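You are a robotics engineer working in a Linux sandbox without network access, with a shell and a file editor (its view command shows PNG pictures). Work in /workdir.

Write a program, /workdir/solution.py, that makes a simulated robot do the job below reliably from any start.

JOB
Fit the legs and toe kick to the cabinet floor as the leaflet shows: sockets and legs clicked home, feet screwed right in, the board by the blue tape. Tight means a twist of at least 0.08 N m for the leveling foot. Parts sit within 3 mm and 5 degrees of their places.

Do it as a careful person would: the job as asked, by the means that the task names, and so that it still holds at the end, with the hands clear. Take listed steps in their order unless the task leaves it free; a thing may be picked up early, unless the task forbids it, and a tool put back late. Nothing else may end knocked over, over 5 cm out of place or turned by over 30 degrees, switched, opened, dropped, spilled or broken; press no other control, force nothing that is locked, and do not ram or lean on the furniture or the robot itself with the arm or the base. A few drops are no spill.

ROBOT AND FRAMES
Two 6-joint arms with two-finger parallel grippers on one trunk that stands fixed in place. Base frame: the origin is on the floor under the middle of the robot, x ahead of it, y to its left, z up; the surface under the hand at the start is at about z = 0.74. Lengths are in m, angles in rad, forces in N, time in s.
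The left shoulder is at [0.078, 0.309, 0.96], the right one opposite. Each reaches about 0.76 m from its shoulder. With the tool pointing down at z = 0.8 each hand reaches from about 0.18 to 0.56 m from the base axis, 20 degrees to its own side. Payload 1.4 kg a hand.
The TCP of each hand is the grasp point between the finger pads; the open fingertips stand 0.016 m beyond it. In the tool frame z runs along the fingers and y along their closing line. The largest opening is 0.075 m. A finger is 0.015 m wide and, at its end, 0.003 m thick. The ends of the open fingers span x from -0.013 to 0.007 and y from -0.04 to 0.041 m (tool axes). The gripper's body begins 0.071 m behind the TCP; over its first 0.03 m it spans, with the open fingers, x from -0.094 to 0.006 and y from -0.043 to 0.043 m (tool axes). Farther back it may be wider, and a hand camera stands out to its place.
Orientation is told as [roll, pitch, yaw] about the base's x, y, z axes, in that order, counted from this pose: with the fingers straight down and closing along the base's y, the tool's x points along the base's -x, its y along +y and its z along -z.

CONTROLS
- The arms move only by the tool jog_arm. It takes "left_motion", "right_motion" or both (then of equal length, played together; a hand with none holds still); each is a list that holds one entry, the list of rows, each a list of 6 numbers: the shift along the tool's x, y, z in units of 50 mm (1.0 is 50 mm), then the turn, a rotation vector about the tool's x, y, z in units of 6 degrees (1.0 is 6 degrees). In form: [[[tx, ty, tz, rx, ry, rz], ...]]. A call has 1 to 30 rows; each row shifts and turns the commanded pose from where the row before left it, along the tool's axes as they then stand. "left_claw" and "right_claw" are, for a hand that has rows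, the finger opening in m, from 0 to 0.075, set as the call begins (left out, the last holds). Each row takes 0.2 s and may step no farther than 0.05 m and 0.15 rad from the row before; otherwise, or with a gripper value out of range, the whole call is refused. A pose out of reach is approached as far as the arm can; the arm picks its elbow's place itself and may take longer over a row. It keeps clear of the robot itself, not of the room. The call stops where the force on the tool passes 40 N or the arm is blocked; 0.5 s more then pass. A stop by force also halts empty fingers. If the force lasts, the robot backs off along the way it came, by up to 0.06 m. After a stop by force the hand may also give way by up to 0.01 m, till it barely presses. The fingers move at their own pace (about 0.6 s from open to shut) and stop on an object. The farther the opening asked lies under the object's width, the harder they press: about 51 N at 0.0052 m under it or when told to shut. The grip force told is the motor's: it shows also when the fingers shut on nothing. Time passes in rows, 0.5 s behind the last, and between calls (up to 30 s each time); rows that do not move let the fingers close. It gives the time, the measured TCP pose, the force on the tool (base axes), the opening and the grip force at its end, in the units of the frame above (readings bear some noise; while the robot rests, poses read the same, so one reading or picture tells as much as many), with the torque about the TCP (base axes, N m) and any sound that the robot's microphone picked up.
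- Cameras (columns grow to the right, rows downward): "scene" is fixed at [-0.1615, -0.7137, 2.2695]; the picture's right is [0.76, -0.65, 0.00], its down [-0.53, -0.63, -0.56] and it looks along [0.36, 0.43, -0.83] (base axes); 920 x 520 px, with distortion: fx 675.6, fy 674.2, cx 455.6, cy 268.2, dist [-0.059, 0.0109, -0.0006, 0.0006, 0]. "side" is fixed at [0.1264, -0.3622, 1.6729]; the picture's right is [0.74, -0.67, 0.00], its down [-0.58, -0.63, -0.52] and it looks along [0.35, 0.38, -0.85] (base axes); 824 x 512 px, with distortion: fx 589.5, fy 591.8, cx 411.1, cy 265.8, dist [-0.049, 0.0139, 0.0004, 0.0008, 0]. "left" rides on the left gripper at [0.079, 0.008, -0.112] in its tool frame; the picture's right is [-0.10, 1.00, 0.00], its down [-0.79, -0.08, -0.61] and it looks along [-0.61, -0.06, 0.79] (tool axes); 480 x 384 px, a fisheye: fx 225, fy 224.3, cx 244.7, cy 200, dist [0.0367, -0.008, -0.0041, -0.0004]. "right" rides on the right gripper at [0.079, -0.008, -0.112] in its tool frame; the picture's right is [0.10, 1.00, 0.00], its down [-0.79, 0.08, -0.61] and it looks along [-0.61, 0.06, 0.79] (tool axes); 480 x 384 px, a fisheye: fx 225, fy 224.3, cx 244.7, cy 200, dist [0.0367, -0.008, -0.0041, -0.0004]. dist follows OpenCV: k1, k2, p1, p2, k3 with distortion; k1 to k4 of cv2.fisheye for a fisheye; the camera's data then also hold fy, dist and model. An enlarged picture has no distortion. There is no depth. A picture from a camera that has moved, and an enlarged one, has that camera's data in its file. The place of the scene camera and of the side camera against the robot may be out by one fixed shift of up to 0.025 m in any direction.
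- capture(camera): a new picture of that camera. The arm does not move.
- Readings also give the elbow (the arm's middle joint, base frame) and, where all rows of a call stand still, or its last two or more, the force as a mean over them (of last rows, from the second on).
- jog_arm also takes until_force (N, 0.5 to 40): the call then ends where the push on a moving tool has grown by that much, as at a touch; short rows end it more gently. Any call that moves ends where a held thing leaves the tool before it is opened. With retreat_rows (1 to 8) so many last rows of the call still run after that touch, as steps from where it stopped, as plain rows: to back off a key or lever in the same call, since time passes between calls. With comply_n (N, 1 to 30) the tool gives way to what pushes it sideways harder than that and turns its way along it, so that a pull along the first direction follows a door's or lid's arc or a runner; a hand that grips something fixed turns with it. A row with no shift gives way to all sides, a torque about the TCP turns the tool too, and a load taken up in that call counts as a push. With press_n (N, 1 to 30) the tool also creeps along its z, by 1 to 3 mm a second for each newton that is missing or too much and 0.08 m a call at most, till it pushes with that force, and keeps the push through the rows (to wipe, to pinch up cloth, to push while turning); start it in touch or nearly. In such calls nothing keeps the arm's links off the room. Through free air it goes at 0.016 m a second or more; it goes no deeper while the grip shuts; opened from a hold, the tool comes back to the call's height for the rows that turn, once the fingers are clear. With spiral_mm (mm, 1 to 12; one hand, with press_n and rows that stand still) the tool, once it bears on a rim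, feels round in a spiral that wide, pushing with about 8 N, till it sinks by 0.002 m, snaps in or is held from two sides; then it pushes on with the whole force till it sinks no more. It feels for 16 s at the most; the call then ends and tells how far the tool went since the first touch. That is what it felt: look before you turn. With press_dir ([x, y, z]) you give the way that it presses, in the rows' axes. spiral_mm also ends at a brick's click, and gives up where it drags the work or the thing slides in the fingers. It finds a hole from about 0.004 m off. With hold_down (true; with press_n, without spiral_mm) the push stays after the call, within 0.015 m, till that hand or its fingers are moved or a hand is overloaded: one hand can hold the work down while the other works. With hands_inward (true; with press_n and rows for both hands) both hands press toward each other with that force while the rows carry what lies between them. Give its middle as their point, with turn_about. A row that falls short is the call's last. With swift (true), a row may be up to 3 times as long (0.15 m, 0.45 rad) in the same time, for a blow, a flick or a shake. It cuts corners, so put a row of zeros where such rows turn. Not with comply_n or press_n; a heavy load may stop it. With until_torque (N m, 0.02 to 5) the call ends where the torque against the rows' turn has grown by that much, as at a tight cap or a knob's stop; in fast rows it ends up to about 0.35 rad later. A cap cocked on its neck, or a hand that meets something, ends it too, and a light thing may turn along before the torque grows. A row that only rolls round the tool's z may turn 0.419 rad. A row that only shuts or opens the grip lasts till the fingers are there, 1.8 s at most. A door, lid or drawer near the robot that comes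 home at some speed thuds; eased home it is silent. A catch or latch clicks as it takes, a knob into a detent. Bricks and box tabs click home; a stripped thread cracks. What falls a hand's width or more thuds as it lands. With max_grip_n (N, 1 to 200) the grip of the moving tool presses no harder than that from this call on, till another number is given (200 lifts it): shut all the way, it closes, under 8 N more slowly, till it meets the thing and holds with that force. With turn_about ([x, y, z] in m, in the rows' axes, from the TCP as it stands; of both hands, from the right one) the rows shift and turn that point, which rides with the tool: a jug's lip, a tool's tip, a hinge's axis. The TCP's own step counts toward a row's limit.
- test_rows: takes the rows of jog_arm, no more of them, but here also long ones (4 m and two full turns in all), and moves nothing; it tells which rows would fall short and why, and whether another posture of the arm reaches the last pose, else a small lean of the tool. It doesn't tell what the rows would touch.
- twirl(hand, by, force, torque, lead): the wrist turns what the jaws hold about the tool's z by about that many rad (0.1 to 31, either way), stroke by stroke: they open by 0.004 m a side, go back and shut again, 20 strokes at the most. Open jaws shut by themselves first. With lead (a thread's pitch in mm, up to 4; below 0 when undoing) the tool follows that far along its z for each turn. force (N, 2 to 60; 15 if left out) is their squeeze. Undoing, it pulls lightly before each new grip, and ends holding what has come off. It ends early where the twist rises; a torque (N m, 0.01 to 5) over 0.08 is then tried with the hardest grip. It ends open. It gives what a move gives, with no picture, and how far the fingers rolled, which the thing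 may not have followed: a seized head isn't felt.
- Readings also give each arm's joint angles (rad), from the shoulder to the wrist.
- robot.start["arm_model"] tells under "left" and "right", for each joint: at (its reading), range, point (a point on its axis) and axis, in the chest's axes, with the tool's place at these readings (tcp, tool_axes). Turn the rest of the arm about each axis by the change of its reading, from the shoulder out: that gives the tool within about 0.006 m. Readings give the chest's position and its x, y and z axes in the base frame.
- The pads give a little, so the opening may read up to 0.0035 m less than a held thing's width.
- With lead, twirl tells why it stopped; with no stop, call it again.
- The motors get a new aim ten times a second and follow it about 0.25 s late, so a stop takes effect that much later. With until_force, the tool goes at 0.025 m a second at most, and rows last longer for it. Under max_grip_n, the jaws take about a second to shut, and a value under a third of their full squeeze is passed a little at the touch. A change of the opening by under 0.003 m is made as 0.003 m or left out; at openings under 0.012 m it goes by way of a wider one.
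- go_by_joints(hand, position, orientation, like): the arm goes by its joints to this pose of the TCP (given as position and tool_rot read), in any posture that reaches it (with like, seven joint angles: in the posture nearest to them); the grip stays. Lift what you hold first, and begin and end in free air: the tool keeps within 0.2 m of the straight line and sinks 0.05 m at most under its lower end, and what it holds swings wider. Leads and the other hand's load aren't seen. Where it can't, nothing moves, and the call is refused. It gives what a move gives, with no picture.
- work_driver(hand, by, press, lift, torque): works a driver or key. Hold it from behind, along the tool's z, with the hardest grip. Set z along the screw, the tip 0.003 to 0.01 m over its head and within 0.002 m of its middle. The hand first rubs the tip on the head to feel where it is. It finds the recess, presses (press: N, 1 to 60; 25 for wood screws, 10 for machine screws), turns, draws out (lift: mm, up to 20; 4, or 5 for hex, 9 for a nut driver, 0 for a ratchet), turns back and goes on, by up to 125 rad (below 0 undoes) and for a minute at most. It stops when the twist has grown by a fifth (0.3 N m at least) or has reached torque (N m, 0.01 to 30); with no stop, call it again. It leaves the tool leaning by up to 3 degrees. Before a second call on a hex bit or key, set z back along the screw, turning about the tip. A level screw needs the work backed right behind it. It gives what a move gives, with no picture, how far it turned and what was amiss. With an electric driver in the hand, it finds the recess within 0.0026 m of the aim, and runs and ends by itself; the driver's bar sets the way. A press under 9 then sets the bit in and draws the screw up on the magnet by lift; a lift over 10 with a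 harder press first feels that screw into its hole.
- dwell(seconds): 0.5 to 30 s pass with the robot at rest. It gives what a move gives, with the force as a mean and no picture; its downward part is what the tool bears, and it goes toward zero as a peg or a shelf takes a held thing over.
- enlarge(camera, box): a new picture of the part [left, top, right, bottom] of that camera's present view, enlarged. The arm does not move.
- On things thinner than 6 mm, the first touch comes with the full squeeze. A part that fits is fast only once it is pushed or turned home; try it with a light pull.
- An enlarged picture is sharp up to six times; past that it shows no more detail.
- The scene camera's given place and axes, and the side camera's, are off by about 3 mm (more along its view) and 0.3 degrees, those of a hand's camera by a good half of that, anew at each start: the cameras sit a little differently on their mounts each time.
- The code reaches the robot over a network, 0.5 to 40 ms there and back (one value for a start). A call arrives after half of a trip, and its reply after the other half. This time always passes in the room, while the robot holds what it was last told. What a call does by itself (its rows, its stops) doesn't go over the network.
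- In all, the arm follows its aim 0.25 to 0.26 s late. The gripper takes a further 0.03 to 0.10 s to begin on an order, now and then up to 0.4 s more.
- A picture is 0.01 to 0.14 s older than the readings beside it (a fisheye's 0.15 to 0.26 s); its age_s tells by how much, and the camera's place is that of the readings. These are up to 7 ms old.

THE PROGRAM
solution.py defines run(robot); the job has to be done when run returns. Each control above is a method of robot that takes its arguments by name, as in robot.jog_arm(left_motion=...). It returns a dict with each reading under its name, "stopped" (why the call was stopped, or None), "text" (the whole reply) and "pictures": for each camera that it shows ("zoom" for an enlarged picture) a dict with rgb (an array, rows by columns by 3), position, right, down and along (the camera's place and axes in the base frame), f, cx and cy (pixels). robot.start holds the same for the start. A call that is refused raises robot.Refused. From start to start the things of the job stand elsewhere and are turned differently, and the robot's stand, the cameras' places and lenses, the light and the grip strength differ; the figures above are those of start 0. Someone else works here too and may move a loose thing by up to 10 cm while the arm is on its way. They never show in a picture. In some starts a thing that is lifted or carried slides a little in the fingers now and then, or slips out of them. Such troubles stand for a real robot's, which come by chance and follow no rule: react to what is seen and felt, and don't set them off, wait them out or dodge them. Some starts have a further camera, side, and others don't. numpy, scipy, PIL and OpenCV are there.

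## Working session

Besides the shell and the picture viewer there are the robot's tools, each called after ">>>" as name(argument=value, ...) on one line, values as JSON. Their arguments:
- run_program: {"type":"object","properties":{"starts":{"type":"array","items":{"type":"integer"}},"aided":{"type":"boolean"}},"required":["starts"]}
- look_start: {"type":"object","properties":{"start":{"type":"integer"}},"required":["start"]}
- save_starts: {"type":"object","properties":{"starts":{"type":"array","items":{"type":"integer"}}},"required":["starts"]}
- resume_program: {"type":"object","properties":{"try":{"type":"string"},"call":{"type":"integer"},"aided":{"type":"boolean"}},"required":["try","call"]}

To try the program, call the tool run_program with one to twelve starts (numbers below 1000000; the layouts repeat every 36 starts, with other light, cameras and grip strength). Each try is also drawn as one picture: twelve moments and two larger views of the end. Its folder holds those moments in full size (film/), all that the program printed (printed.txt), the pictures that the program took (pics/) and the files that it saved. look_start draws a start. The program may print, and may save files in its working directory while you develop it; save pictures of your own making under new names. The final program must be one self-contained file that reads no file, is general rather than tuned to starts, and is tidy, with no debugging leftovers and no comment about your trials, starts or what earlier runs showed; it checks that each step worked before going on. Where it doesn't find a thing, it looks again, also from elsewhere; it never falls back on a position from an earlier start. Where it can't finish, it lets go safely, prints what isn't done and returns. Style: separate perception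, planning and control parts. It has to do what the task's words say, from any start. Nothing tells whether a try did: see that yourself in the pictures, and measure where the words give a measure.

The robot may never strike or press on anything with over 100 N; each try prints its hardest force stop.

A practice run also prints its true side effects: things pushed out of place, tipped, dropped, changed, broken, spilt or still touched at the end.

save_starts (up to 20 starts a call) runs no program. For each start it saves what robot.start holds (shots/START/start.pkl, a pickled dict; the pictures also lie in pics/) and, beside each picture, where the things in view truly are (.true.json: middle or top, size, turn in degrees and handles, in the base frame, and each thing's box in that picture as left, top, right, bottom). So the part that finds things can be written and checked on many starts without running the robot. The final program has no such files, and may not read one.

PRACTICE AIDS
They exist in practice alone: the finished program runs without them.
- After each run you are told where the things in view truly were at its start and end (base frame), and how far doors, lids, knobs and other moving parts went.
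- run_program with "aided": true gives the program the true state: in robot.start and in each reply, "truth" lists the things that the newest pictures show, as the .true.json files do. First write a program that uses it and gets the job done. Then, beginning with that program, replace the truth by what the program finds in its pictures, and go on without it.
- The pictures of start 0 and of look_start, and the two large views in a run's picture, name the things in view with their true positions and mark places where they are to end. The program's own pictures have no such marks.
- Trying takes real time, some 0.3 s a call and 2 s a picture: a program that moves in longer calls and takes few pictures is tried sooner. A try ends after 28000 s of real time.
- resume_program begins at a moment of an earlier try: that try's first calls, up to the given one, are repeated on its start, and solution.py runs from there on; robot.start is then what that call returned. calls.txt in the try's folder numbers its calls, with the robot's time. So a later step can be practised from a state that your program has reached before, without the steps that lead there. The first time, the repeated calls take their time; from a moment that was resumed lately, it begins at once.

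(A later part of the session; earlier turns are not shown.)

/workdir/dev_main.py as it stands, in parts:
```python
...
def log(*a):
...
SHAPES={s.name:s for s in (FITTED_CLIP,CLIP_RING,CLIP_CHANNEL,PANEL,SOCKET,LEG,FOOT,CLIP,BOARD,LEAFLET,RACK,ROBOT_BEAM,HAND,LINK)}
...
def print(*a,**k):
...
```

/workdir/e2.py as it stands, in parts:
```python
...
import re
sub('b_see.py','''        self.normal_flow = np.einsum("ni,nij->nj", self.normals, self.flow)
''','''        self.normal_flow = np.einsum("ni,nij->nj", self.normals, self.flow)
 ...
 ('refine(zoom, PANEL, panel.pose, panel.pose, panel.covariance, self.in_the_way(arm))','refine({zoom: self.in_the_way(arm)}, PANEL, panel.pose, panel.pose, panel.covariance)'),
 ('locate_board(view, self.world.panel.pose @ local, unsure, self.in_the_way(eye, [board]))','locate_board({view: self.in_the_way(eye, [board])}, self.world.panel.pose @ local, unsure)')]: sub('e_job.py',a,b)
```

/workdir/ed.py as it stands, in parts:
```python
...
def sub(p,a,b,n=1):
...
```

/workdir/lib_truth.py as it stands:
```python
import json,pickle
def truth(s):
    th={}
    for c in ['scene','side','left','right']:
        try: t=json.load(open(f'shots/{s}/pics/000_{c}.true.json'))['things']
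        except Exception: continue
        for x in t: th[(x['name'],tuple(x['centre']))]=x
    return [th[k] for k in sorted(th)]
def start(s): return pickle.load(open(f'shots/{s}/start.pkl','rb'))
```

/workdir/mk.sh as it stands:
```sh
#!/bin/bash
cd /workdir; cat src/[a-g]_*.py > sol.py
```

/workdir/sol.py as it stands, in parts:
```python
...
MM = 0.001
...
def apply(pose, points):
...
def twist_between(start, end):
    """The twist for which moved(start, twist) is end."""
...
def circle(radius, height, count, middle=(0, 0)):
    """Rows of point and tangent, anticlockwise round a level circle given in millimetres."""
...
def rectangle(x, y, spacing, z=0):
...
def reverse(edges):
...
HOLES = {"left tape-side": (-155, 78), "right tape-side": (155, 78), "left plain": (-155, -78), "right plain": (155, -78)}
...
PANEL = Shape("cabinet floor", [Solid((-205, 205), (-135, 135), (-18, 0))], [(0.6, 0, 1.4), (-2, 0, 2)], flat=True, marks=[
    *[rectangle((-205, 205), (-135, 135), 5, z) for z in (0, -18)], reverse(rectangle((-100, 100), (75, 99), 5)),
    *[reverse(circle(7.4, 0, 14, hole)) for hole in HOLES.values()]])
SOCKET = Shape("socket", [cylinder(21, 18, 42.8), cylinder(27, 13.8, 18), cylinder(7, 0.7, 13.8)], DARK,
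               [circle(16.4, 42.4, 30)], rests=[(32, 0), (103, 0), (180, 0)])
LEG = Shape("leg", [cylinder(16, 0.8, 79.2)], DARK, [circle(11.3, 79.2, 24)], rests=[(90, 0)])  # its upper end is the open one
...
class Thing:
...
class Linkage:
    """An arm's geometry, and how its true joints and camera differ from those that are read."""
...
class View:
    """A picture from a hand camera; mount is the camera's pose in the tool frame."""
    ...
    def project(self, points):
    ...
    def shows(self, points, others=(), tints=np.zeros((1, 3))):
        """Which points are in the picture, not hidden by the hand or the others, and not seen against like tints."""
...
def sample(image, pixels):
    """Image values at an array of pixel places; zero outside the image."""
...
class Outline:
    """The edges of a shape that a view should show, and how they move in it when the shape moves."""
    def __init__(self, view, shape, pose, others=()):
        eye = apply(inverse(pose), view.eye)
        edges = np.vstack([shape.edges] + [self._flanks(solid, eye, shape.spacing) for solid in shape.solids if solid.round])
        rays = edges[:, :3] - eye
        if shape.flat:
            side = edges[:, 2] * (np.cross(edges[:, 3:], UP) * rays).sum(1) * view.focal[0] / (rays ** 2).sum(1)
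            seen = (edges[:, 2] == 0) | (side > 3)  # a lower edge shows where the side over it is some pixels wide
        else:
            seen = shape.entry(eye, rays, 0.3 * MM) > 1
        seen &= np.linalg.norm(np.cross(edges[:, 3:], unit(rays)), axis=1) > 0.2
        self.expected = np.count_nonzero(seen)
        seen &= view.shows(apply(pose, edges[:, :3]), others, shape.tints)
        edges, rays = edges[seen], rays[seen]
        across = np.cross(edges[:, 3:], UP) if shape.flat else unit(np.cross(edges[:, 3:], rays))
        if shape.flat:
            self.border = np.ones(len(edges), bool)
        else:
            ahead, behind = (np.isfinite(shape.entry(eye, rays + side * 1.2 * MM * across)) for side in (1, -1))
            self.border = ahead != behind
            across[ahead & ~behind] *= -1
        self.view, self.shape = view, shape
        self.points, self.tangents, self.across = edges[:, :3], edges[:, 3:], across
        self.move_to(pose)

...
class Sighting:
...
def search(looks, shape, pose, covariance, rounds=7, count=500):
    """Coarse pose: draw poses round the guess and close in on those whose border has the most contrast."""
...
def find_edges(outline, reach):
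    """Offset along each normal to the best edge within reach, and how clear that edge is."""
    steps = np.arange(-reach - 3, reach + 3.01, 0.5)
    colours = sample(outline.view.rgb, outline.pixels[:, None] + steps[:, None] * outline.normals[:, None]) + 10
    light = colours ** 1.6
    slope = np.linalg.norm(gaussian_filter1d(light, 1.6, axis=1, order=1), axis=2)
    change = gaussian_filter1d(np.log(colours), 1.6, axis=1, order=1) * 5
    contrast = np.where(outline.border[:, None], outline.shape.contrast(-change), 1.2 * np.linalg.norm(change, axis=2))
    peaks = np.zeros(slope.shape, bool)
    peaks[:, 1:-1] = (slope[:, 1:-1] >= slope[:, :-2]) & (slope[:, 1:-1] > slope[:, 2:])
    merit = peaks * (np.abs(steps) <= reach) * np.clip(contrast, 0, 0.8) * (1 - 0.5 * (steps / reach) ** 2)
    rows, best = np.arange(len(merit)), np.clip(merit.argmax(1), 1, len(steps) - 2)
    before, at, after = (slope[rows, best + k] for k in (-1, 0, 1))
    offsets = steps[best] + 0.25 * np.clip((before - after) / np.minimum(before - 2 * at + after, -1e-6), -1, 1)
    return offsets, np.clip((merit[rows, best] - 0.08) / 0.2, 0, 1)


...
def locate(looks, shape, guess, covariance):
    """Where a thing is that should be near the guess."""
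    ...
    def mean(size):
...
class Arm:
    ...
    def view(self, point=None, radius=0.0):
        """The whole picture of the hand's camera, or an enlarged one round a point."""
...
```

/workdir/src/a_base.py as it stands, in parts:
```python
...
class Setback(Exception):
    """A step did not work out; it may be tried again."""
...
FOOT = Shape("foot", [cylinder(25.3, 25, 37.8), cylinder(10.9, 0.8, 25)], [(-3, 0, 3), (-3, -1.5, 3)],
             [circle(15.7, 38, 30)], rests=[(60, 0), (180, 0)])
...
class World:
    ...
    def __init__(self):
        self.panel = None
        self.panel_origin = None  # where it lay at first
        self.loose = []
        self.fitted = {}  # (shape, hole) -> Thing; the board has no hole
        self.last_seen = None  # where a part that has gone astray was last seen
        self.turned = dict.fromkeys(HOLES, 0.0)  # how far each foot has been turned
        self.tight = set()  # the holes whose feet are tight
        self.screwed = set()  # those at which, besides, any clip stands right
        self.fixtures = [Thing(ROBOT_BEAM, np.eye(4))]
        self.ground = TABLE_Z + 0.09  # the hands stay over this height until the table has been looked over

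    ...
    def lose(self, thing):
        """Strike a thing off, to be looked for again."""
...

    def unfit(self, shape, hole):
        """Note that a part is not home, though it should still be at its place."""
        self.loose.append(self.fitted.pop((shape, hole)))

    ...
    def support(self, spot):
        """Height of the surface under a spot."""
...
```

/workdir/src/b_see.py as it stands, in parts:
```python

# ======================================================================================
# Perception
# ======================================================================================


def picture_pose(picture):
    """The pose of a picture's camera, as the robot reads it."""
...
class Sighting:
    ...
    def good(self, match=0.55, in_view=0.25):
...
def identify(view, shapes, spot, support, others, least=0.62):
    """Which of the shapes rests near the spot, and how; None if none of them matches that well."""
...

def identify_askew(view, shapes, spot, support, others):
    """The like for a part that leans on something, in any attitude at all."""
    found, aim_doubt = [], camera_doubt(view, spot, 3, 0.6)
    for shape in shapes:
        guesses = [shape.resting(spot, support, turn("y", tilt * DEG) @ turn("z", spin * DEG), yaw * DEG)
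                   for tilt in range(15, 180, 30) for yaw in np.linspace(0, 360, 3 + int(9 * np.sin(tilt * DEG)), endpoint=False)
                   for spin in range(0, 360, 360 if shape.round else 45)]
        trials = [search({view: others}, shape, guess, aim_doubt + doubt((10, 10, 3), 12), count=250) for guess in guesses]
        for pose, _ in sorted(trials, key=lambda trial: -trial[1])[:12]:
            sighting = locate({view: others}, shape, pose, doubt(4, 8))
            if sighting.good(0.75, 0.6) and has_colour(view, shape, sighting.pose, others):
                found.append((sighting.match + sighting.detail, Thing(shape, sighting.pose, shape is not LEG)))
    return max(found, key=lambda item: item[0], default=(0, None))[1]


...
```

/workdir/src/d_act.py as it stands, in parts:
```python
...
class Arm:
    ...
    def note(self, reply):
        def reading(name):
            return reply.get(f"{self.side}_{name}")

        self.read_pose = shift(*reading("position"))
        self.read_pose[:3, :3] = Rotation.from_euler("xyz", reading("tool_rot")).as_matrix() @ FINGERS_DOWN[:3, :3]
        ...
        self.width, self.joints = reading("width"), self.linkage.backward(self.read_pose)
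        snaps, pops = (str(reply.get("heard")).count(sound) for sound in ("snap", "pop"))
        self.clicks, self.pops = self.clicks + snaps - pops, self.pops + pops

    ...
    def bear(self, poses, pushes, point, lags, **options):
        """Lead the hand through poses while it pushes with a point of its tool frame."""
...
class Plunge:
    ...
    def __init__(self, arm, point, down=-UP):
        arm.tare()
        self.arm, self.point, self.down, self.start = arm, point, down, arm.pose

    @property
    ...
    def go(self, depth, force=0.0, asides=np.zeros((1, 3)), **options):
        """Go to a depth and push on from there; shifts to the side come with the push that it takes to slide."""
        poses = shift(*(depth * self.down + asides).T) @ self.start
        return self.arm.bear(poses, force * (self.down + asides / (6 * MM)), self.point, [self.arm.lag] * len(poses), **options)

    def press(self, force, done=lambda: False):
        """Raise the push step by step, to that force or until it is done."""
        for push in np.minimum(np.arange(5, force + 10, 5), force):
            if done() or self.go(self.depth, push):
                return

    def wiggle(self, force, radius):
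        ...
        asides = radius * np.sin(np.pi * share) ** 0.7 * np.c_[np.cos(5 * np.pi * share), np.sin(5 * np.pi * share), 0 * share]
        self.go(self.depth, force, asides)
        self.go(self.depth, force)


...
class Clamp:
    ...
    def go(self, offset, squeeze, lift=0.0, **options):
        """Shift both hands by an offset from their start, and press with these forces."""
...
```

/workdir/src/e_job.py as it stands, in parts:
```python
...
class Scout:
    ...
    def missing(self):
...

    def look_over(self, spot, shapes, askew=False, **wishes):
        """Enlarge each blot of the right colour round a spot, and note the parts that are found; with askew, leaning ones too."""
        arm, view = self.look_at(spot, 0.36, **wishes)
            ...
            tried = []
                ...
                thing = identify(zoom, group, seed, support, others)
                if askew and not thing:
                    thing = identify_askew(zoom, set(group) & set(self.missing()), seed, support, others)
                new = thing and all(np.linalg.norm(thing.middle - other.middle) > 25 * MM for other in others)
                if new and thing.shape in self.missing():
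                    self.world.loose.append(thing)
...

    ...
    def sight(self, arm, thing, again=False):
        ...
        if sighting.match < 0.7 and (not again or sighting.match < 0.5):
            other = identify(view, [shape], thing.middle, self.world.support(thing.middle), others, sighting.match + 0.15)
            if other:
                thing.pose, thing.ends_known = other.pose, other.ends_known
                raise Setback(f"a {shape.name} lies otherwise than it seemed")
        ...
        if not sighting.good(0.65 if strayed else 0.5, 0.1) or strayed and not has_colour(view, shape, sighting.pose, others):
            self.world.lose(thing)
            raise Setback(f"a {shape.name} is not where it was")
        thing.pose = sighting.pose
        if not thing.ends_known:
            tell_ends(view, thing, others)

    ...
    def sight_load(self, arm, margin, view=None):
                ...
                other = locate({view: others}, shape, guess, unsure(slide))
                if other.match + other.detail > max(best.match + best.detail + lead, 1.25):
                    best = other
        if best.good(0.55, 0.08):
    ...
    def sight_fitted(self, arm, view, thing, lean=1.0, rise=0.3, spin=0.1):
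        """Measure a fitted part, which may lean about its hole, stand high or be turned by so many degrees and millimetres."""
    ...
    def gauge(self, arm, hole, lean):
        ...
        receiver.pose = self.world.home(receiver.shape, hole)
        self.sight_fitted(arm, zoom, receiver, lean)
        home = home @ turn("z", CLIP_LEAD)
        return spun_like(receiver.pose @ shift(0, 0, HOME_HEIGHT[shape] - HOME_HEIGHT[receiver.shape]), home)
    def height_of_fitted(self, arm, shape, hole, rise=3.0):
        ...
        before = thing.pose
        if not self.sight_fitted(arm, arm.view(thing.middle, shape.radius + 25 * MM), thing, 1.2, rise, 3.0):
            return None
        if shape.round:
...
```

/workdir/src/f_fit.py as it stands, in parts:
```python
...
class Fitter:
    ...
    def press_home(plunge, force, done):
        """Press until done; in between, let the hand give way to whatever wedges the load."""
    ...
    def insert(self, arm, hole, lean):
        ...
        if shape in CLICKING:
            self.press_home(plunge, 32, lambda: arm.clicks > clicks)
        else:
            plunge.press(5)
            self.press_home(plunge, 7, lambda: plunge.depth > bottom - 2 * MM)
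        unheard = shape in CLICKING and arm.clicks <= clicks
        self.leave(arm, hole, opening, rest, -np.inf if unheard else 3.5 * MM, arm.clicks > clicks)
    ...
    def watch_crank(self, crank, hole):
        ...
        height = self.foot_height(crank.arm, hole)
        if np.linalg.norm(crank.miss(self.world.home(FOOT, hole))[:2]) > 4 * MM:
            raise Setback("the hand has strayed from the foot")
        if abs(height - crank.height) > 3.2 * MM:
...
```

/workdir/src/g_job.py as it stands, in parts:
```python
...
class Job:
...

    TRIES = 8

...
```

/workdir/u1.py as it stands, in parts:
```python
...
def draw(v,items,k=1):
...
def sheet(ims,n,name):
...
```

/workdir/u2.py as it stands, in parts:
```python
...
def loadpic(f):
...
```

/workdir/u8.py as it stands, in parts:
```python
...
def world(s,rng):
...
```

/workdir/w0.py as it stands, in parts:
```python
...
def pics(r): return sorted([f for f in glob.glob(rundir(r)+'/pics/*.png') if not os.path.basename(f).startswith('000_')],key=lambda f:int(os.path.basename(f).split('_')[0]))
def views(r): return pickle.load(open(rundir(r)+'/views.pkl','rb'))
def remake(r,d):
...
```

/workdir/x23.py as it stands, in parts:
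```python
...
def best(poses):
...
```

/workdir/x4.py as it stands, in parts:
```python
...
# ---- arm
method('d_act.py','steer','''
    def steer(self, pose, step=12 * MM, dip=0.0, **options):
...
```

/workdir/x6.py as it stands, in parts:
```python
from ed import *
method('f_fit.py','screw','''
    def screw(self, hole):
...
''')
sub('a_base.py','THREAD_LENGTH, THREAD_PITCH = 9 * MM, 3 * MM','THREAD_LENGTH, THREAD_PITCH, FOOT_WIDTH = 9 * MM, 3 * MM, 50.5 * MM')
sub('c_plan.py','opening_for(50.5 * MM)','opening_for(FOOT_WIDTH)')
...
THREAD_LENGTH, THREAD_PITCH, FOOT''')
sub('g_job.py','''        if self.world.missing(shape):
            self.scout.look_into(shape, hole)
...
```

```bash
cd /workdir; cat > k2.py <<'E'
from ld import *
import glob
RIM=rectangle((-201,201),(-131,131),5)[:,:3]
FACE=np.vstack([rectangle((-205+k,205-k),(-135+k,135-k),12)[:,:3] for k in (25,70,115)])
def rim_share(view,others,pose):
    rim,face=(sample(view.log,view.project(p[view.shows(p,others)]))@[-1,0,1] for p in (apply(pose,RIM),apply(pose,FACE)))
    return (np.mean(np.abs(rim-np.median(face))<.3) if len(rim) and len(face) else 1.),len(rim),len(face)
if __name__=='__main__':
  for d in sorted(glob.glob('runs/063*'))[int(sys.argv[1])::2]:
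    r=d.split('/')[1];V=[x for x in views(r) if x['shape']=='cabinet floor'];S=[]
    P=pics(r)
    for x in V[::3]+[x for x in V if r.endswith('207') and x['pic'] in(344,367)]:
        L=Linkage(x['side']);L.errors=x['errors'];v=View(loadpic(P[x['pic']-1]),L,x['mount'],x['width']);v.pose=x['cam']
        o=[Thing(SHAPES[n],p) for n,p in x['others']]
        s=rim_share(v,o,x['pose']);S.append(s[0])
        if s[0]<.8: print(r[-3:],x['n'],x['pic'],'%.2f'%s[0],s[1:])
    print(r[-3:],len(S),np.percentile(S,[0,5,50]).round(2),flush=True)
E
(python k2.py 0 > /tmp/k2a.txt &  python k2.py 1 > /tmp/k2b.txt; wait); cat /tmp/k2a.txt /tmp/k2b.txt
```

```text
181 86 [0.93 0.94 1.  ]
187 1806 692 0.51 (130, 122)
187 2233 815 0.52 (132, 121)
187 156 [0.51 0.95 1.  ]
191 1706 688 0.48 (112, 118)
191 132 [0.48 0.95 1.  ]
197 64 [0.92 0.92 1.  ]
202 77 [0.93 0.94 1.  ]
207 754 344 0.36 (47, 16)
207 763 350 0.41 (44, 15)
207 776 356 0.37 (43, 13)
207 785 362 0.40 (45, 19)
207 800 369 0.36 (42, 13)
207 809 375 0.33 (42, 13)
207 754 344 0.36 (47, 16)
207 797 367 0.24 (37, 10)
207 74 [0.24 0.36 1.  ]
183 12 [1. 1. 1.]
190 96 [0.91 0.94 1.  ]
195 1564 623 0.48 (112, 115)
195 1680 666 0.56 (62, 115)
195 2036 788 0.48 (112, 119)
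195 147 [0.48 0.95 1.  ]
198 1366 565 0.72 (128, 109)
198 1524 620 0.46 (111, 122)
198 1871 743 0.47 (111, 123)
198 153 [0.46 0.94 1.  ]
204 95 [0.9  0.91 1.  ]
209 62 [0.89 0.9  0.98]
```

```bash
cd /workdir; python - <<'E'
from w0 import *
ims=[]
for r,k in (('063_start187',692),('063_start191',688),('063_start195',666),('063_start198',565),('063_start207',344),('063_start207',367)):
    ds=[d for d in views(r) if d['pic']==k and d['shape']=='cabinet floor'];X=[(remake(r,d),d) for d in ds];v=X[0][0][0]
    ims.append(draw(v,[(x[1],d['pose'],x[2]) for x,d in X[-1:]],400/v.size[1]))
sheet(ims,3,'a')
E
grep -A1 -h -e "#692 cab" runs/063_start187/log.txt;grep -B2 -A1 -h -e "#688 cab" runs/063_start191/log.txt
```

```text
1806 2915.3       see #692 cabinet floor m0.70 d0.70 v0.54 [1.3 3.3 0.4][0.2 -0.0 0.5]
1806 2915.3       see #692 board m0.67 d0.67 v0.88 [-9.5 -59.1 -0.1][0.0 0.0 -0.0]
1704 2827.1 CHECKPOINT board
1704 2827.1 find_board
1706 2829.4       see #688 cabinet floor m0.70 d0.70 v0.49 [1.2 -0.2 -0.7][-0.0 -0.1 0.1]
1706 2829.4       see #688 board m0.66 d0.66 v0.79 [23.0 -51.3 -0.1][0.0 -0.0 0.1]
```

View /workdir/v/a.png

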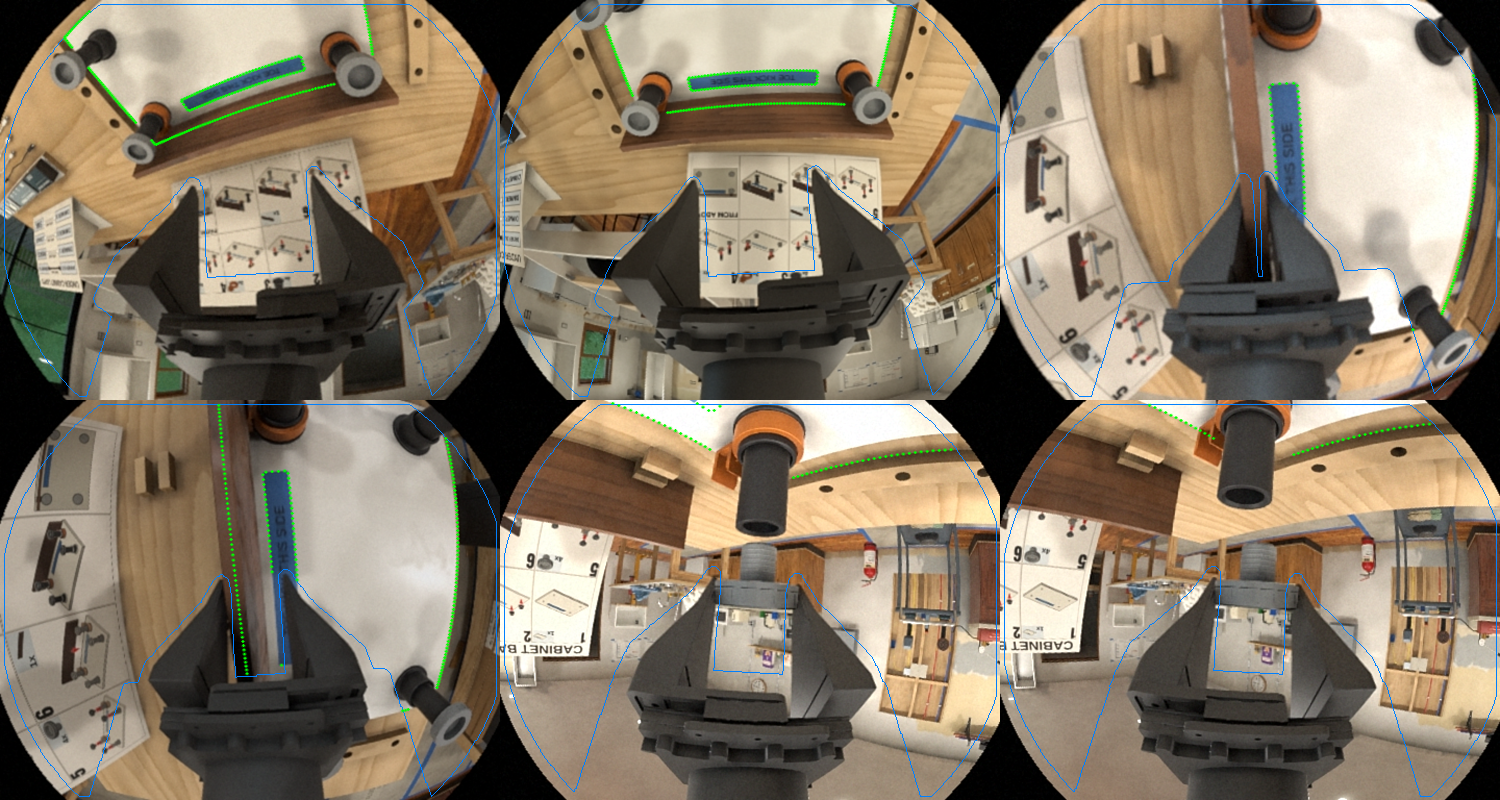

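```bash
cd /workdir; cp sol.py sol_old.py; python - <<'E'
from ed import *
sub('a_base.py','''    *[reverse(circle(7.4, 0, 14, hole)) for hole in HOLES.values()]])
''','''    *[reverse(circle(7.4, 0, 14, hole)) for hole in HOLES.values()]])
PANEL_FACE = np.vstack([rectangle((inset - 205, 205 - inset), (inset - 135, 135 - inset), 14)[:, :3] for inset in (22, 70, 115)])
''')
sub('b_see.py','''        self.view, self.shape = view, shape
        self.points,''','''        face = apply(pose, PANEL_FACE if shape is PANEL else PANEL_FACE[:0])
        self.face = sample(view.log, view.project(face[view.shows(face, others)]))
        self.view, self.shape = view, shape
        self.points,''')
sub('b_see.py','''    merit = peaks * (np.abs(steps) <= reach)''','''    if len(outline.face) > 5:  # the panel's top edges have its own hue behind them, unlike those of the things beside it
        hues = (np.log(colours) - np.median(outline.face, 0)) @ [-1, 0, 1]
        peaks &= (np.abs(np.roll(hues, 5, axis=1)) < 0.35) | (outline.points[:, 2:] < 0)
    merit = peaks * (np.abs(steps) <= reach)''')
E
./mk.sh; cat > k3.py <<'E'
from ld import *
import glob,sol_old,time
np.set_printoptions(precision=1,suppress=True,linewidth=160)
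OS={s.name:s for s in vars(sol_old).values() if isinstance(s,sol_old.Shape)}
for d in sorted(glob.glob('runs/063*'))[int(sys.argv[1])::2]:
    r=d.split('/')[1];V=[x for x in views(r) if x['shape']=='cabinet floor'];S=[];P=pics(r);T=[0,0]
    for x in V[1::7]+[x for x in V if (r[-3:],x['pic']) in(('207',344),('207',367),('207',350),('195',666),('187',692),('191',688),('198',565))]:
        L=Linkage(x['side']);L.errors=x['errors'];v=View(loadpic(P[x['pic']-1]),L,x['mount'],x['width']);v.pose=x['cam']
        t=time.time();a=sol_old.locate({v:[sol_old.Thing(OS[n],p) for n,p in x['others']]},sol_old.PANEL,x['guess'],x['cov']);t1=time.time()
        b=locate({v:[Thing(SHAPES[n],p) for n,p in x['others']]},PANEL,x['guess'],x['cov']);T[0]+=t1-t;T[1]+=time.time()-t1
        e=twist_between(a.pose,b.pose)[:3]/MM;S.append((b.match-a.match,np.linalg.norm(e)))
        if b.match<a.match-.1 or np.linalg.norm(e)>1: print(r[-3:],x['n'],x['pic'],'%.2f>%.2f v%.2f'%(a.match,b.match,b.in_view),twist_between(x['guess'],a.pose)[:3]/MM,twist_between(x['guess'],b.pose)[:3]/MM)
    print(r[-3:],len(S),np.round(np.percentile(np.array(S)[:,0],[0,5,50])*100),np.percentile(np.array(S)[:,1],[50,95]),np.array(T),flush=True)
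E
(python k3.py 0 > /tmp/k2a.txt &  python k3.py 1 > /tmp/k2b.txt; wait); cat /tmp/k2a.txt /tmp/k2b.txt
```

```text
181 37 [-1. -0.  0.] [0. 0.] [4.6 5.6]
187 68 [-2. -0.  0.] [0. 0.] [12.  14.4]
191 58 [-1.  0.  0.] [0. 0.] [7.2 8.7]
197 27 [-1. -1.  0.] [0. 0.] [4.4 5.6]
202 33 [-2. -1.  0.] [0. 0.] [4.  4.9]
207 763 350 0.84>0.37 v0.12 [ 0.5 -0.6  0.1] [0.2 0.1 0.1]
207 788 364 0.89>0.37 v0.11 [0.2 0.4 0.4] [0.3 0.1 0.1]
207 825 379 0.86>0.31 v0.09 [0.4 1.8 1.3] [ 1.1 -0.   0.7]
207 754 344 0.91>0.94 v0.11 [-3.  15.6  7.4] [1.1 4.8 2.5]
207 763 350 0.84>0.37 v0.12 [ 0.5 -0.6  0.1] [0.2 0.1 0.1]
207 34 [-56. -49.   0.] [0.  1.2] [4.5 5.7]
183 5 [0. 0. 0.] [0. 0.] [0.4 0.4]
190 41 [-3. -1.  0.] [0. 0.] [5.  6.3]
195 64 [-2. -1.  0.] [0. 0.] [ 8.2 10. ]
198 67 [-3. -1.  0.] [0. 0.] [ 9.6 11.9]
204 41 [-2. -1.  0.] [0. 0.] [5.  6.3]
209 27 [-4. -3.  0.] [0. 0.] [3.6 4.6]
```

```bash
cd /workdir; grep -e "#367 " -e "#366 " -e "#365 " runs/063_start207/log.txt | cut -c1-130; python - <<'E'
from ld import *
np.set_printoptions(precision=2,suppress=True,linewidth=160)
r='063_start207'
ims=[]
for x in views(r):
    if x['pic']==367 and x['shape']=='cabinet floor':
        v,sh,o=remake(r,x);b=locate({v:o},PANEL,x['guess'],x['cov']);print(b.match,b.in_view,twist_between(x['guess'],b.pose)[:3]/MM)
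        O=Outline(v,PANEL,b.pose,o);print(len(O.face),O.face@[-1,0,1])
        ims+=[draw(v,[(PANEL,x['guess'],o)],1.6),draw(v,[(PANEL,b.pose,o)],1.6)]
sheet(ims,2,'a')
E
```

```text
 789 1131.6       see #365 leg m0.20 d0.20 v0.54 [0.7 -1.9 -0.3][1.3 0.5 -0.0]
 796 1146.8       see #366 foot m0.80 d0.80 v0.76 [0.3 -0.1 -0.2][0.1 -0.3 -0.0]
 796 1146.8       see #366 foot m0.80 d0.80 v0.76 [0.4 0.1 -0.2][-0.0 -0.4 -0.0]
 797 1146.8       see #367 cabinet floor m0.93 d0.93 v0.10 [-0.1 8.2 4.1][0.8 0.2 -0.5]
0.9 0.09615384615384616 [-0.09  8.09  3.9 ]
10 [-0.37 -0.4  -0.38 -0.36 -0.37 -0.37 -0.39 -0.06 -0.14 -0.14]
```

View /workdir/v/a.png

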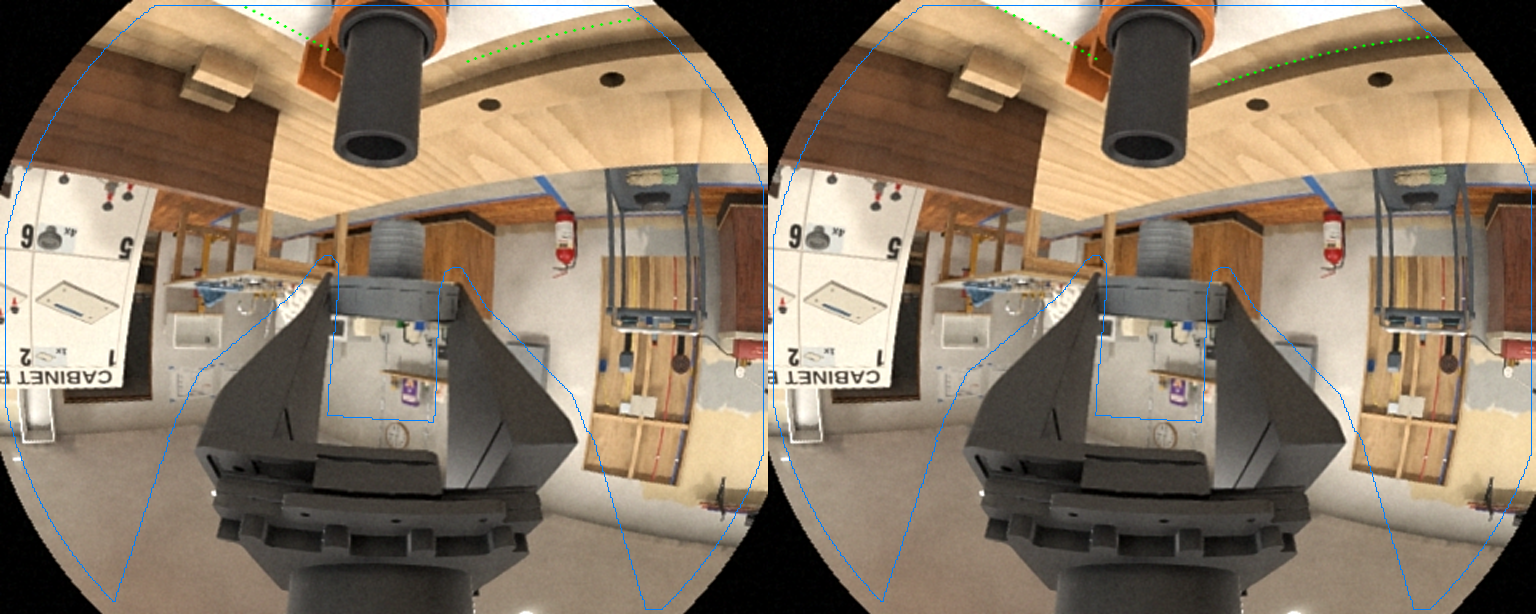

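```bash
cd /workdir; cat > k4.py <<'E'
from ld import *
import glob
np.set_printoptions(precision=2,suppress=True,linewidth=160)
for d in sorted(glob.glob('runs/063*')):
    r=d.split('/')[1];V=[x for x in views(r) if x['shape']=='cabinet floor'];S=[];W=[];P=pics(r);Q=[]
    for x in V[1:150:5]:
        if r.endswith('207') and x['n']>750: continue
        L=Linkage(x['side']);L.errors=x['errors'];v=View(loadpic(P[x['pic']-1]),L,x['mount'],x['width']);v.pose=x['cam']
        O=Outline(v,PANEL,x['pose'],[Thing(SHAPES[n],p) for n,p in x['others']])
        if len(O.face)<6: continue
        f=np.percentile(O.face@[-1,0,1],75);top=O.points[:,2]==0;rim=top&((np.abs(O.points[:,0])>.204)|(np.abs(O.points[:,1])>.134))
        h=sample(v.log,O.pixels-2.5*O.normals)@[-1,0,1]-f;S+=list(h[top]);Q.append(np.mean(h[top]<-.17))
        W+=list((sample(v.log,O.pixels+12*O.normals)@[-1,0,1]-f)[rim])
    print(r[-3:],np.percentile(S,[1,5,20,50,80,95,99]),'wood',np.percentile(W,[20,50,70]),np.percentile(Q,[50,90,100]))
E
python k4.py
```

```text
181 [-0.74 -0.07 -0.03 -0.01  0.01  0.03  0.07] wood [-0.45 -0.4  -0.38] [0.01 0.05 0.06]
183 [-0.09 -0.04 -0.02 -0.01  0.    0.02  0.04] wood [-0.47 -0.41 -0.39] [0.   0.01 0.02]
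187 [-0.17 -0.04 -0.02 -0.01  0.01  0.02  0.05] wood [-0.47 -0.41 -0.39] [0.01 0.03 0.11]
190 [-0.79 -0.08 -0.03 -0.01 -0.    0.02  0.09] wood [-0.44 -0.37 -0.35] [0.01 0.08 0.1 ]
191 [-0.78 -0.1  -0.03 -0.01  0.    0.02  0.06] wood [-0.46 -0.41 -0.38] [0.01 0.06 0.1 ]
195 [-0.75 -0.1  -0.05 -0.02  0.01  0.04  0.08] wood [-0.48 -0.43 -0.39] [0.01 0.05 0.09]
197 [-0.21 -0.04 -0.02 -0.01  0.01  0.02  0.06] wood [-0.45 -0.4  -0.37] [0.   0.04 0.06]
198 [-0.84 -0.1  -0.03 -0.01  0.01  0.02  0.03] wood [-0.46 -0.39 -0.36] [0.01 0.1  0.14]
202 [-0.96 -0.05 -0.02 -0.01  0.    0.01  0.02] wood [-0.41 -0.38 -0.35] [0.01 0.06 0.1 ]
204 [-0.75 -0.07 -0.03 -0.01  0.    0.03  0.05] wood [-0.45 -0.4  -0.36] [0.01 0.06 0.11]
207 [-1.01 -0.1  -0.04 -0.01  0.02  0.04  0.06] wood [-0.48 -0.41 -0.38] [0.02 0.1  0.19]
209 [-1.12 -0.14 -0.06 -0.02  0.    0.02  0.08] wood [-0.5  -0.43 -0.39] [0.02 0.06 0.1 ]
```

```bash
cd /workdir; python - <<'E'
from ed import *
sub('b_see.py','''        self.face = sample(view.log, view.project(face[view.shows(face, others)]))
''','''        self.face_hues = sample(view.log, view.project(face[view.shows(face, others)])) @ BLUENESS
''')
sub('b_see.py','''    if len(outline.face) > 5:  # the panel's top edges have its own hue behind them, unlike those of the things beside it
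        hues = (np.log(colours) - np.median(outline.face, 0)) @ [-1, 0, 1]
        peaks &= (np.abs(np.roll(hues, 5, axis=1)) < 0.35) | (outline.points[:, 2:] < 0)
''','''    if len(outline.face_hues) > 5:  # the panel's top edges have its white behind them, and not the wood that lies beside it
        white = np.log(colours) @ BLUENESS > np.percentile(outline.face_hues, 80) - 0.19
        peaks &= np.roll(white, 5, axis=1) | (outline.points[:, 2:] < 0)
''')
sub('b_see.py','''# ======================================================================================


def picture_pose''','''# ======================================================================================

BLUENESS = np.array([-1, 0, 1])  # weights of the logarithms of red, green and blue


def picture_pose''')
E
./mk.sh; (python k3.py 0 > /tmp/k2a.txt &  python k3.py 1 > /tmp/k2b.txt; wait); cat /tmp/k2a.txt /tmp/k2b.txt
```

```text
181 37 [-1. -1.  0.] [0. 0.] [4.4 5.3]
187 68 [-2. -1.  0.] [0. 0.] [12.2 15.3]
191 58 [-2. -1.  0.] [0. 0.] [6.7 8.1]
197 27 [-3. -1.  0.] [0. 0.] [4.2 5.6]
202 33 [-2. -2.  0.] [0. 0.] [4.1 5. ]
207 763 350 0.84>0.37 v0.12 [ 0.5 -0.6  0.1] [0.2 0.1 0.1]
207 788 364 0.89>0.37 v0.11 [0.2 0.4 0.4] [0.3 0.1 0.1]
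207 825 379 0.86>0.31 v0.09 [0.4 1.8 1.3] [ 1.1 -0.   0.7]
207 754 344 0.91>0.94 v0.11 [-3.  15.6  7.4] [1.1 4.8 2.5]
207 763 350 0.84>0.37 v0.12 [ 0.5 -0.6  0.1] [0.2 0.1 0.1]
207 797 367 0.93>0.29 v0.09 [-0.1  8.1  4.1] [2.3 0.7 1.1]
207 34 [-64. -54.  -1.] [0.  4.2] [4.5 5.9]
183 5 [-0. -0.  0.] [0. 0.] [0.3 0.4]
190 41 [-5. -2.  0.] [0. 0.] [4.8 6. ]
195 1680 666 0.95>0.81 v0.26 [-0.9 -1.2  0.4] [-1.1 -1.3 -3.8]
195 1680 666 0.95>0.81 v0.26 [-0.9 -1.2  0.4] [-1.1 -1.3 -3.8]
195 64 [-14.  -2.   0.] [0.  0.1] [ 8.4 10.5]
198 622 260 0.83>0.89 v0.40 [-0.6  0.4  0.3] [ 1.3  2.8 -3.7]
198 67 [-5. -2.  0.] [0.  0.1] [ 9.3 11.9]
204 41 [-3. -2.  0.] [0. 0.] [4.6 5.9]
209 27 [-4. -4. -0.] [0.  0.1] [3.6 5. ]
```

```bash
cd /workdir; python - <<'E'
from ld import *
np.set_printoptions(precision=2,suppress=True,linewidth=160)
ims=[]
for r,k in (('063_start195',666),('063_start198',260)):
  x=[x for x in views(r) if x['pic']==k and x['shape']=='cabinet floor'][0]
  v,sh,o=remake(r,x);b=locate({v:o},PANEL,x['guess'],x['cov'])
  ims+=[draw(v,[(PANEL,x['pose'],o)],1.6),draw(v,[(PANEL,b.pose,o)],1.6)]
sheet(ims,2,'a')
E
```

```text
(no output)
```

View /workdir/v/a.png

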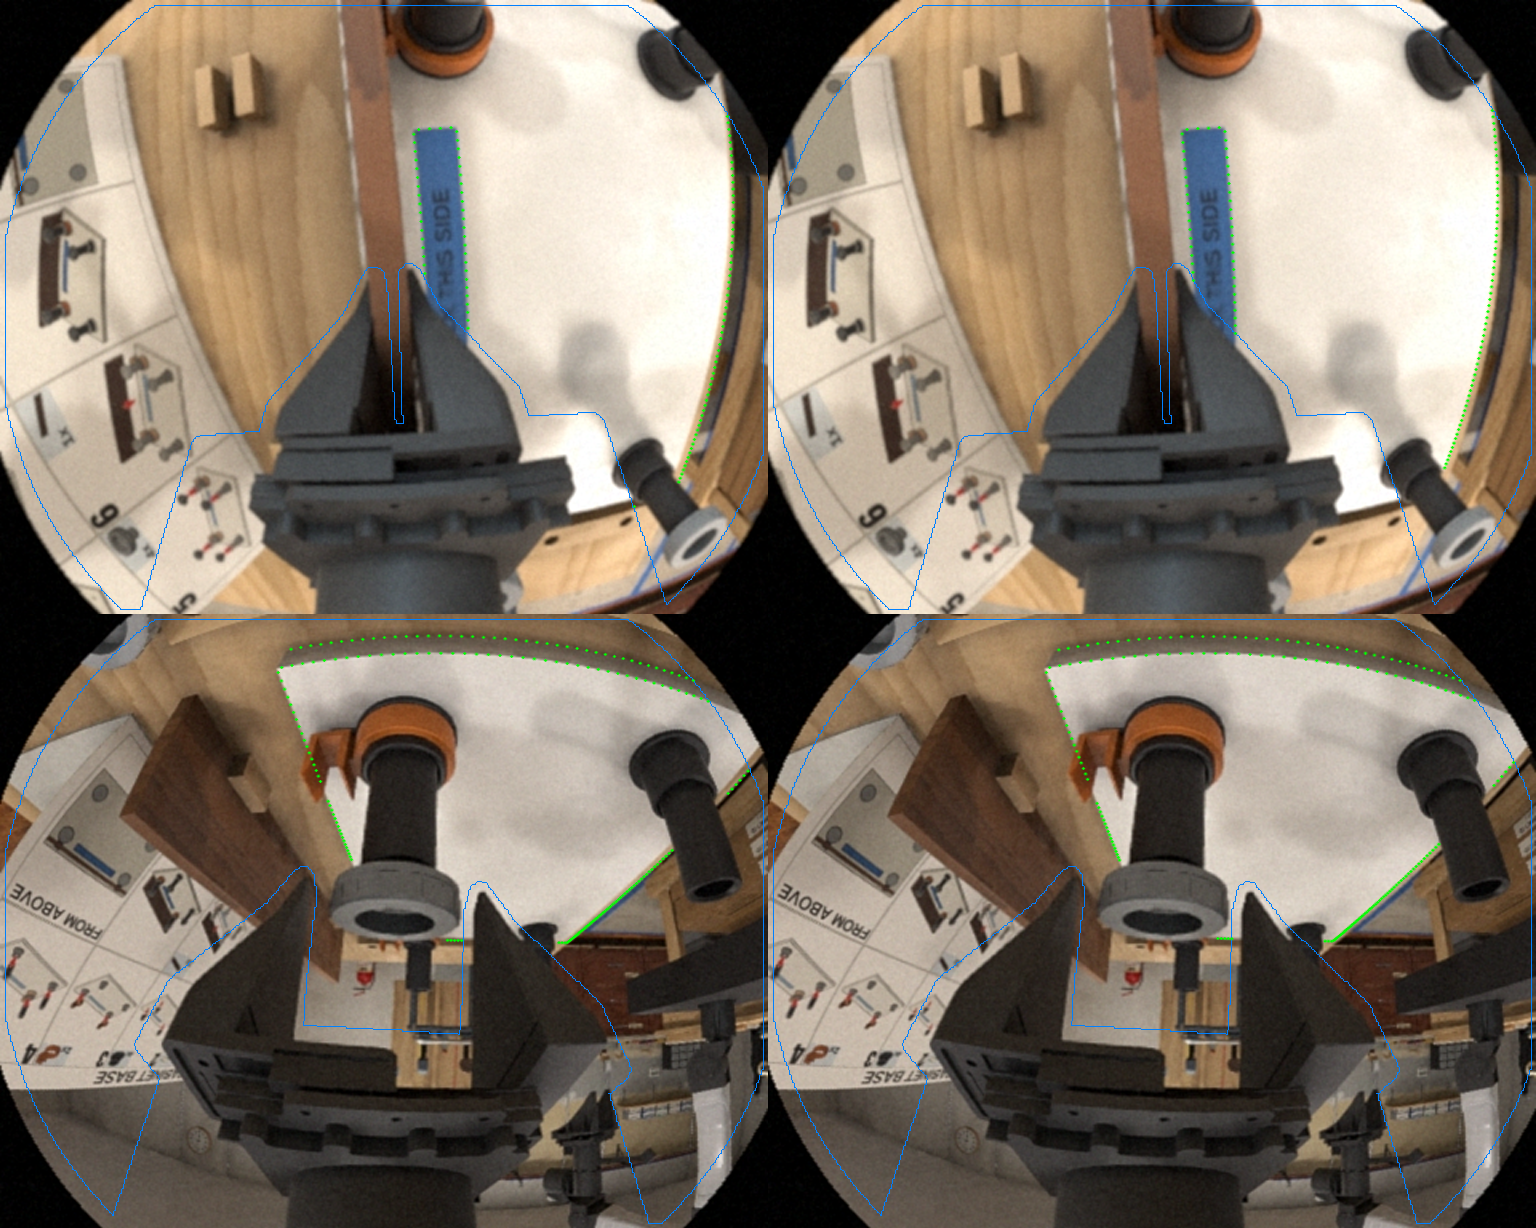

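```bash
cd /workdir; python - <<'E'
from ed import *
# D
sub('a_base.py','''        self.last_seen = None  # where a part that has gone astray was last seen
''','''        self.last_seen = None  # where a part that has gone astray was last seen
        self.let_downs = []  # spots at which a closer look did not bear a part out
''')
sub('a_base.py','''    def unfit(self, shape, hole):''','''    def misleading(self, spot):
        """Whether something at a spot has more than once been taken for a part."""
        return sum(np.linalg.norm(spot - other) < 25 * MM for other in self.let_downs) > 1

    def unfit(self, shape, hole):''')
sub('e_job.py','''        """Enlarge each blot of the right colour round a spot, and note the parts that are found; with askew, leaning ones too."""''',
'''        """Enlarge each blot of the right colour round a spot, and note the parts that are found; if thorough, unlikely ones too."""''')
sub('e_job.py','def look_over(self, spot, shapes, askew=False, **wishes):','def look_over(self, spot, shapes, thorough=False, **wishes):')
sub('e_job.py','if askew and not thing:','if thorough and not thing:')
sub('e_job.py','''                if new and thing.shape in self.missing():''','''                if new and thing.shape in self.missing() and (thorough or not self.world.misleading(thing.middle)):''')
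# K
sub('b_see.py','def identify_askew(view, shapes, spot, support, others):','def identify_askew(view, shapes, spot, support, others, least=0.75):')
sub('b_see.py','if sighting.good(0.75, 0.6) and has_colour','if sighting.good(least, 0.6) and has_colour')
sub('e_job.py','''            other = identify(view, [shape], thing.middle, self.world.support(thing.middle), others, sighting.match + 0.15)
            if other:
''','''            clues, least = (view, [shape], thing.middle, self.world.support(thing.middle), others), sighting.match + 0.15
            if other := identify(*clues, least) or identify_askew(*clues, max(least, 0.7)):
''')
sub('e_job.py','''            self.world.lose(thing)
            raise Setback(f"a {shape.name} is not where it was")''','''            self.world.lose(thing)
            self.world.let_downs.append(thing.middle)
            raise Setback(f"a {shape.name} is not where it was")''')
# G
sub('e_job.py','''                if other.match + other.detail > max(best.match + best.detail + lead, 1.25):
''','''                leap = np.linalg.norm(apply(other.pose, shape.middle) - apply(guess, shape.middle))
                if other.match + other.detail > max(best.match + best.detail + lead, 1.25) and (leap < 13 * MM or not margin):
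''')
# F
sub('e_job.py','''            thing.pose = sighting.pose
        return sighting.good(0.5, 0.05)
''','''            thing.pose = sighting.pose
        return sighting
''')
sub('e_job.py','''        self.sight_fitted(arm, zoom, receiver, lean)
''','''        sighting = self.sight_fitted(arm, zoom, receiver, lean)
        if sighting.in_view > 0.35 and sighting.match < 0.35:
            raise Setback(f"the {receiver.shape.name} that is to take the {shape.name} is not where it should be")
''')
sub('e_job.py','''thing, 1.2, rise, 3.0):
''','''thing, 1.2, rise, 3.0).good(0.5, 0.05):
''')
# H, I
sub('f_fit.py','''            self.press_home(plunge, 32, lambda: arm.clicks > clicks)
        else:
            plunge.press(5)
            self.press_home(plunge, 7, lambda: plunge.depth > bottom - 2 * MM)
''','''            self.press_home(plunge, 32, lambda: arm.clicks > clicks or plunge.depth > bottom + 12 * MM)
        else:
            plunge.press(5)
            self.press_home(plunge, 7, lambda: plunge.depth > bottom - (4 if shape is FOOT else 2) * MM)
''')
sub('d_act.py','''        self.arm, self.point, self.down, self.start = arm, point, down, arm.pose
''','''        self.arm, self.point, self.down, self.start, self.deepest = arm, point, down, arm.pose, 0.0
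''')
sub('d_act.py','''        return self.arm.bear(poses, force * (self.down + asides / (6 * MM)), self.point, [self.arm.lag] * len(poses), **options)
''','''        stopped = self.arm.bear(poses, force * (self.down + asides / (6 * MM)), self.point, [self.arm.lag] * len(poses), **options)
        self.deepest = max(self.deepest, self.depth)
        return stopped or self.arm.held_back
''')
sub('d_act.py','if done() or self.go(self.depth, push):','if done() or self.go(self.deepest, push):')
sub('d_act.py','''        self.go(self.depth, force, asides)
        self.go(self.depth, force)
''','''        self.go(self.deepest, force, asides)
        self.go(self.deepest, force)
''')
sub('d_act.py','''        snaps, pops = (str(''','''        self.held_back = any(key.startswith(f"{self.side} hand out of reach") for key in reply)
        snaps, pops = (str(''')
# L
sub('f_fit.py','[:2]) > 4 * MM:\n            raise Setback("the hand has strayed','[:2]) > 6.5 * MM:\n            raise Setback("the hand has strayed')
sub('g_job.py','TRIES = 8','TRIES = 10')
E
grep -n "sight_fitted" src/*.py; cat j9.py | head -30; ./lg.sh 063_start183 268 316 1 | head -40
```

```text
src/e_job.py:303:    def sight_fitted(self, arm, view, thing, lean=1.0, rise=0.3, spin=0.1):
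src/e_job.py:326:        sighting = self.sight_fitted(arm, zoom, receiver, lean)
src/e_job.py:337:        if not self.sight_fitted(arm, arm.view(thing.middle, shape.radius + 25 * MM), thing, 1.2, rise, 3.0).good(0.5, 0.05):
from ld import *
import time
ims=[]
for r,k in (('063_start207',545),('063_start207',568),('063_start197',693),('063_start197',712)):
    V=views(r);ds=[d for d in V if d['pic']==k and d['shape']=='foot'];d=ds[-1];v,sh,ot=remake(r,d)
    t=time.time();th=identify_askew(v,[FOOT],apply(d['guess'],FOOT.middle),TABLE_Z,ot);t=time.time()-t
    if th:
        s=refine({v:ot},FOOT,th.pose,th.pose,doubt(2,2));print(r,k,'%.1fs'%t,th.middle.round(3),lean_of(th.pose)/DEG,s.match,s.detail)
        ims.append(draw(v,[(FOOT,th.pose,ot)],300/v.size[1]))
    else: print(r,k,None,t)
sheet(ims,4,'a')
268 go > 30.0/5N d 29.6 off[0.3 -0.1 -0.0][-0.2 0.1 0.1] F[2. -0. 9.] T[0.06 0.01 0. ]
269 go > 29.6/5N d 29.6 off[0.3 -0.1 -0.0][-0.2 0.1 0.1] F[2. -1. 8.] T[0.01 0.04 0. ]
269 leave left left tape-side 0.0710 0.0000 0.0035 False
269 let_go left 0.0710
274 see #126 panel m1.00 d1.00 v0.44 [-0.4 -0.2 0.9][-0.1 0.0 -0.1]
275 see #127 clip m0.88 d0.82 v0.82 [0.1 1.0 1.0][-0.4 0.0 3.3]
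275 height_of_fitted > h 1.0 T:c(-2 11 20 t0 y4) s(-0 -1 9 t0 y-16)
275 CHECKPOINT leg right tape-side
278 see #129 leg m0.99 d0.98 v1.00 [-0.9 -1.2 1.5][0.1 0.1 -0.2]
281 see #131 leg m0.99 d0.97 v1.00 [-1.0 -0.3 1.4][0.1 0.1 -0.1]
284 see #133 leg m0.34 d0.31 v1.00 [-0.4 18.6 -3.7][0.5 0.3 -1.3]
284 PRINT Setback: a leg is not where it was.
284 back_off left
286 back_off right
288 check_panel
290 see #134 panel m0.99 d0.99 v0.77 [0.2 -1.5 0.1][-0.2 0.1 0.0]
290 check_panel > [383.3 53.1 758.1]-87.0
290 CHECKPOINT leg right tape-side
290 find_missing
299 see #140 leg m0.37 d0.33 v1.00 [-4.2 19.4 -6.5][0.6 0.6 -0.5]
299 PRINT Setback: a leg is not where it was.
299 back_off left
301 back_off right
303 check_panel
305 see #141 panel m0.99 d0.99 v0.76 [-0.7 -0.5 0.1][-0.1 0.1 -0.1]
305 check_panel > [382.6 52.5 758.1]-87.1
305 CHECKPOINT leg right tape-side
305 find_missing
315 see #148 leg m0.35 d0.32 v1.00 [-4.6 18.1 -5.6][0.6 0.6 -0.7]
315 PRINT Setback: a leg is not where it was.
315 back_off left
```

```bash
cd /workdir; ./mk.sh; python w0.py 063_start183 "[133,135,136,137,138,139,140]" 4 330; head -20 runs/063_start183/log.txt | grep leg; python - <<'E'
import re,glob
from lib_truth import truth
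print([(t['centre'],t['tilt']) for t in truth(183%36) if t['name']=='cabinet leg'])
n=0;k=0
for d in glob.glob('runs/063*'):
    for l in open(d+'/log.txt'):
        m=re.search(r'see #\d+ (leg|socket|foot|clip) m(\S+)',l)
        if m: n+=1;k+=float(m[2])<.7
print(n,k)
E
```

```text
  70  116.8 leg@[335.4 464.5 755.5]/90 False
  70  116.8 leg@[447.9 456.2 756.3]/90 True
  70  116.8 leg@[261.7 469.2 755.6]/90 False
  70  116.8 leg@[123.4 463.5 755.6]/93 False
[([0.261, 0.465, 0.756], 90), ([0.334, 0.46, 0.756], 90), ([0.446, 0.453, 0.756], 90), ([0.652, 0.464, 0.756], 90)]
3365 649
```

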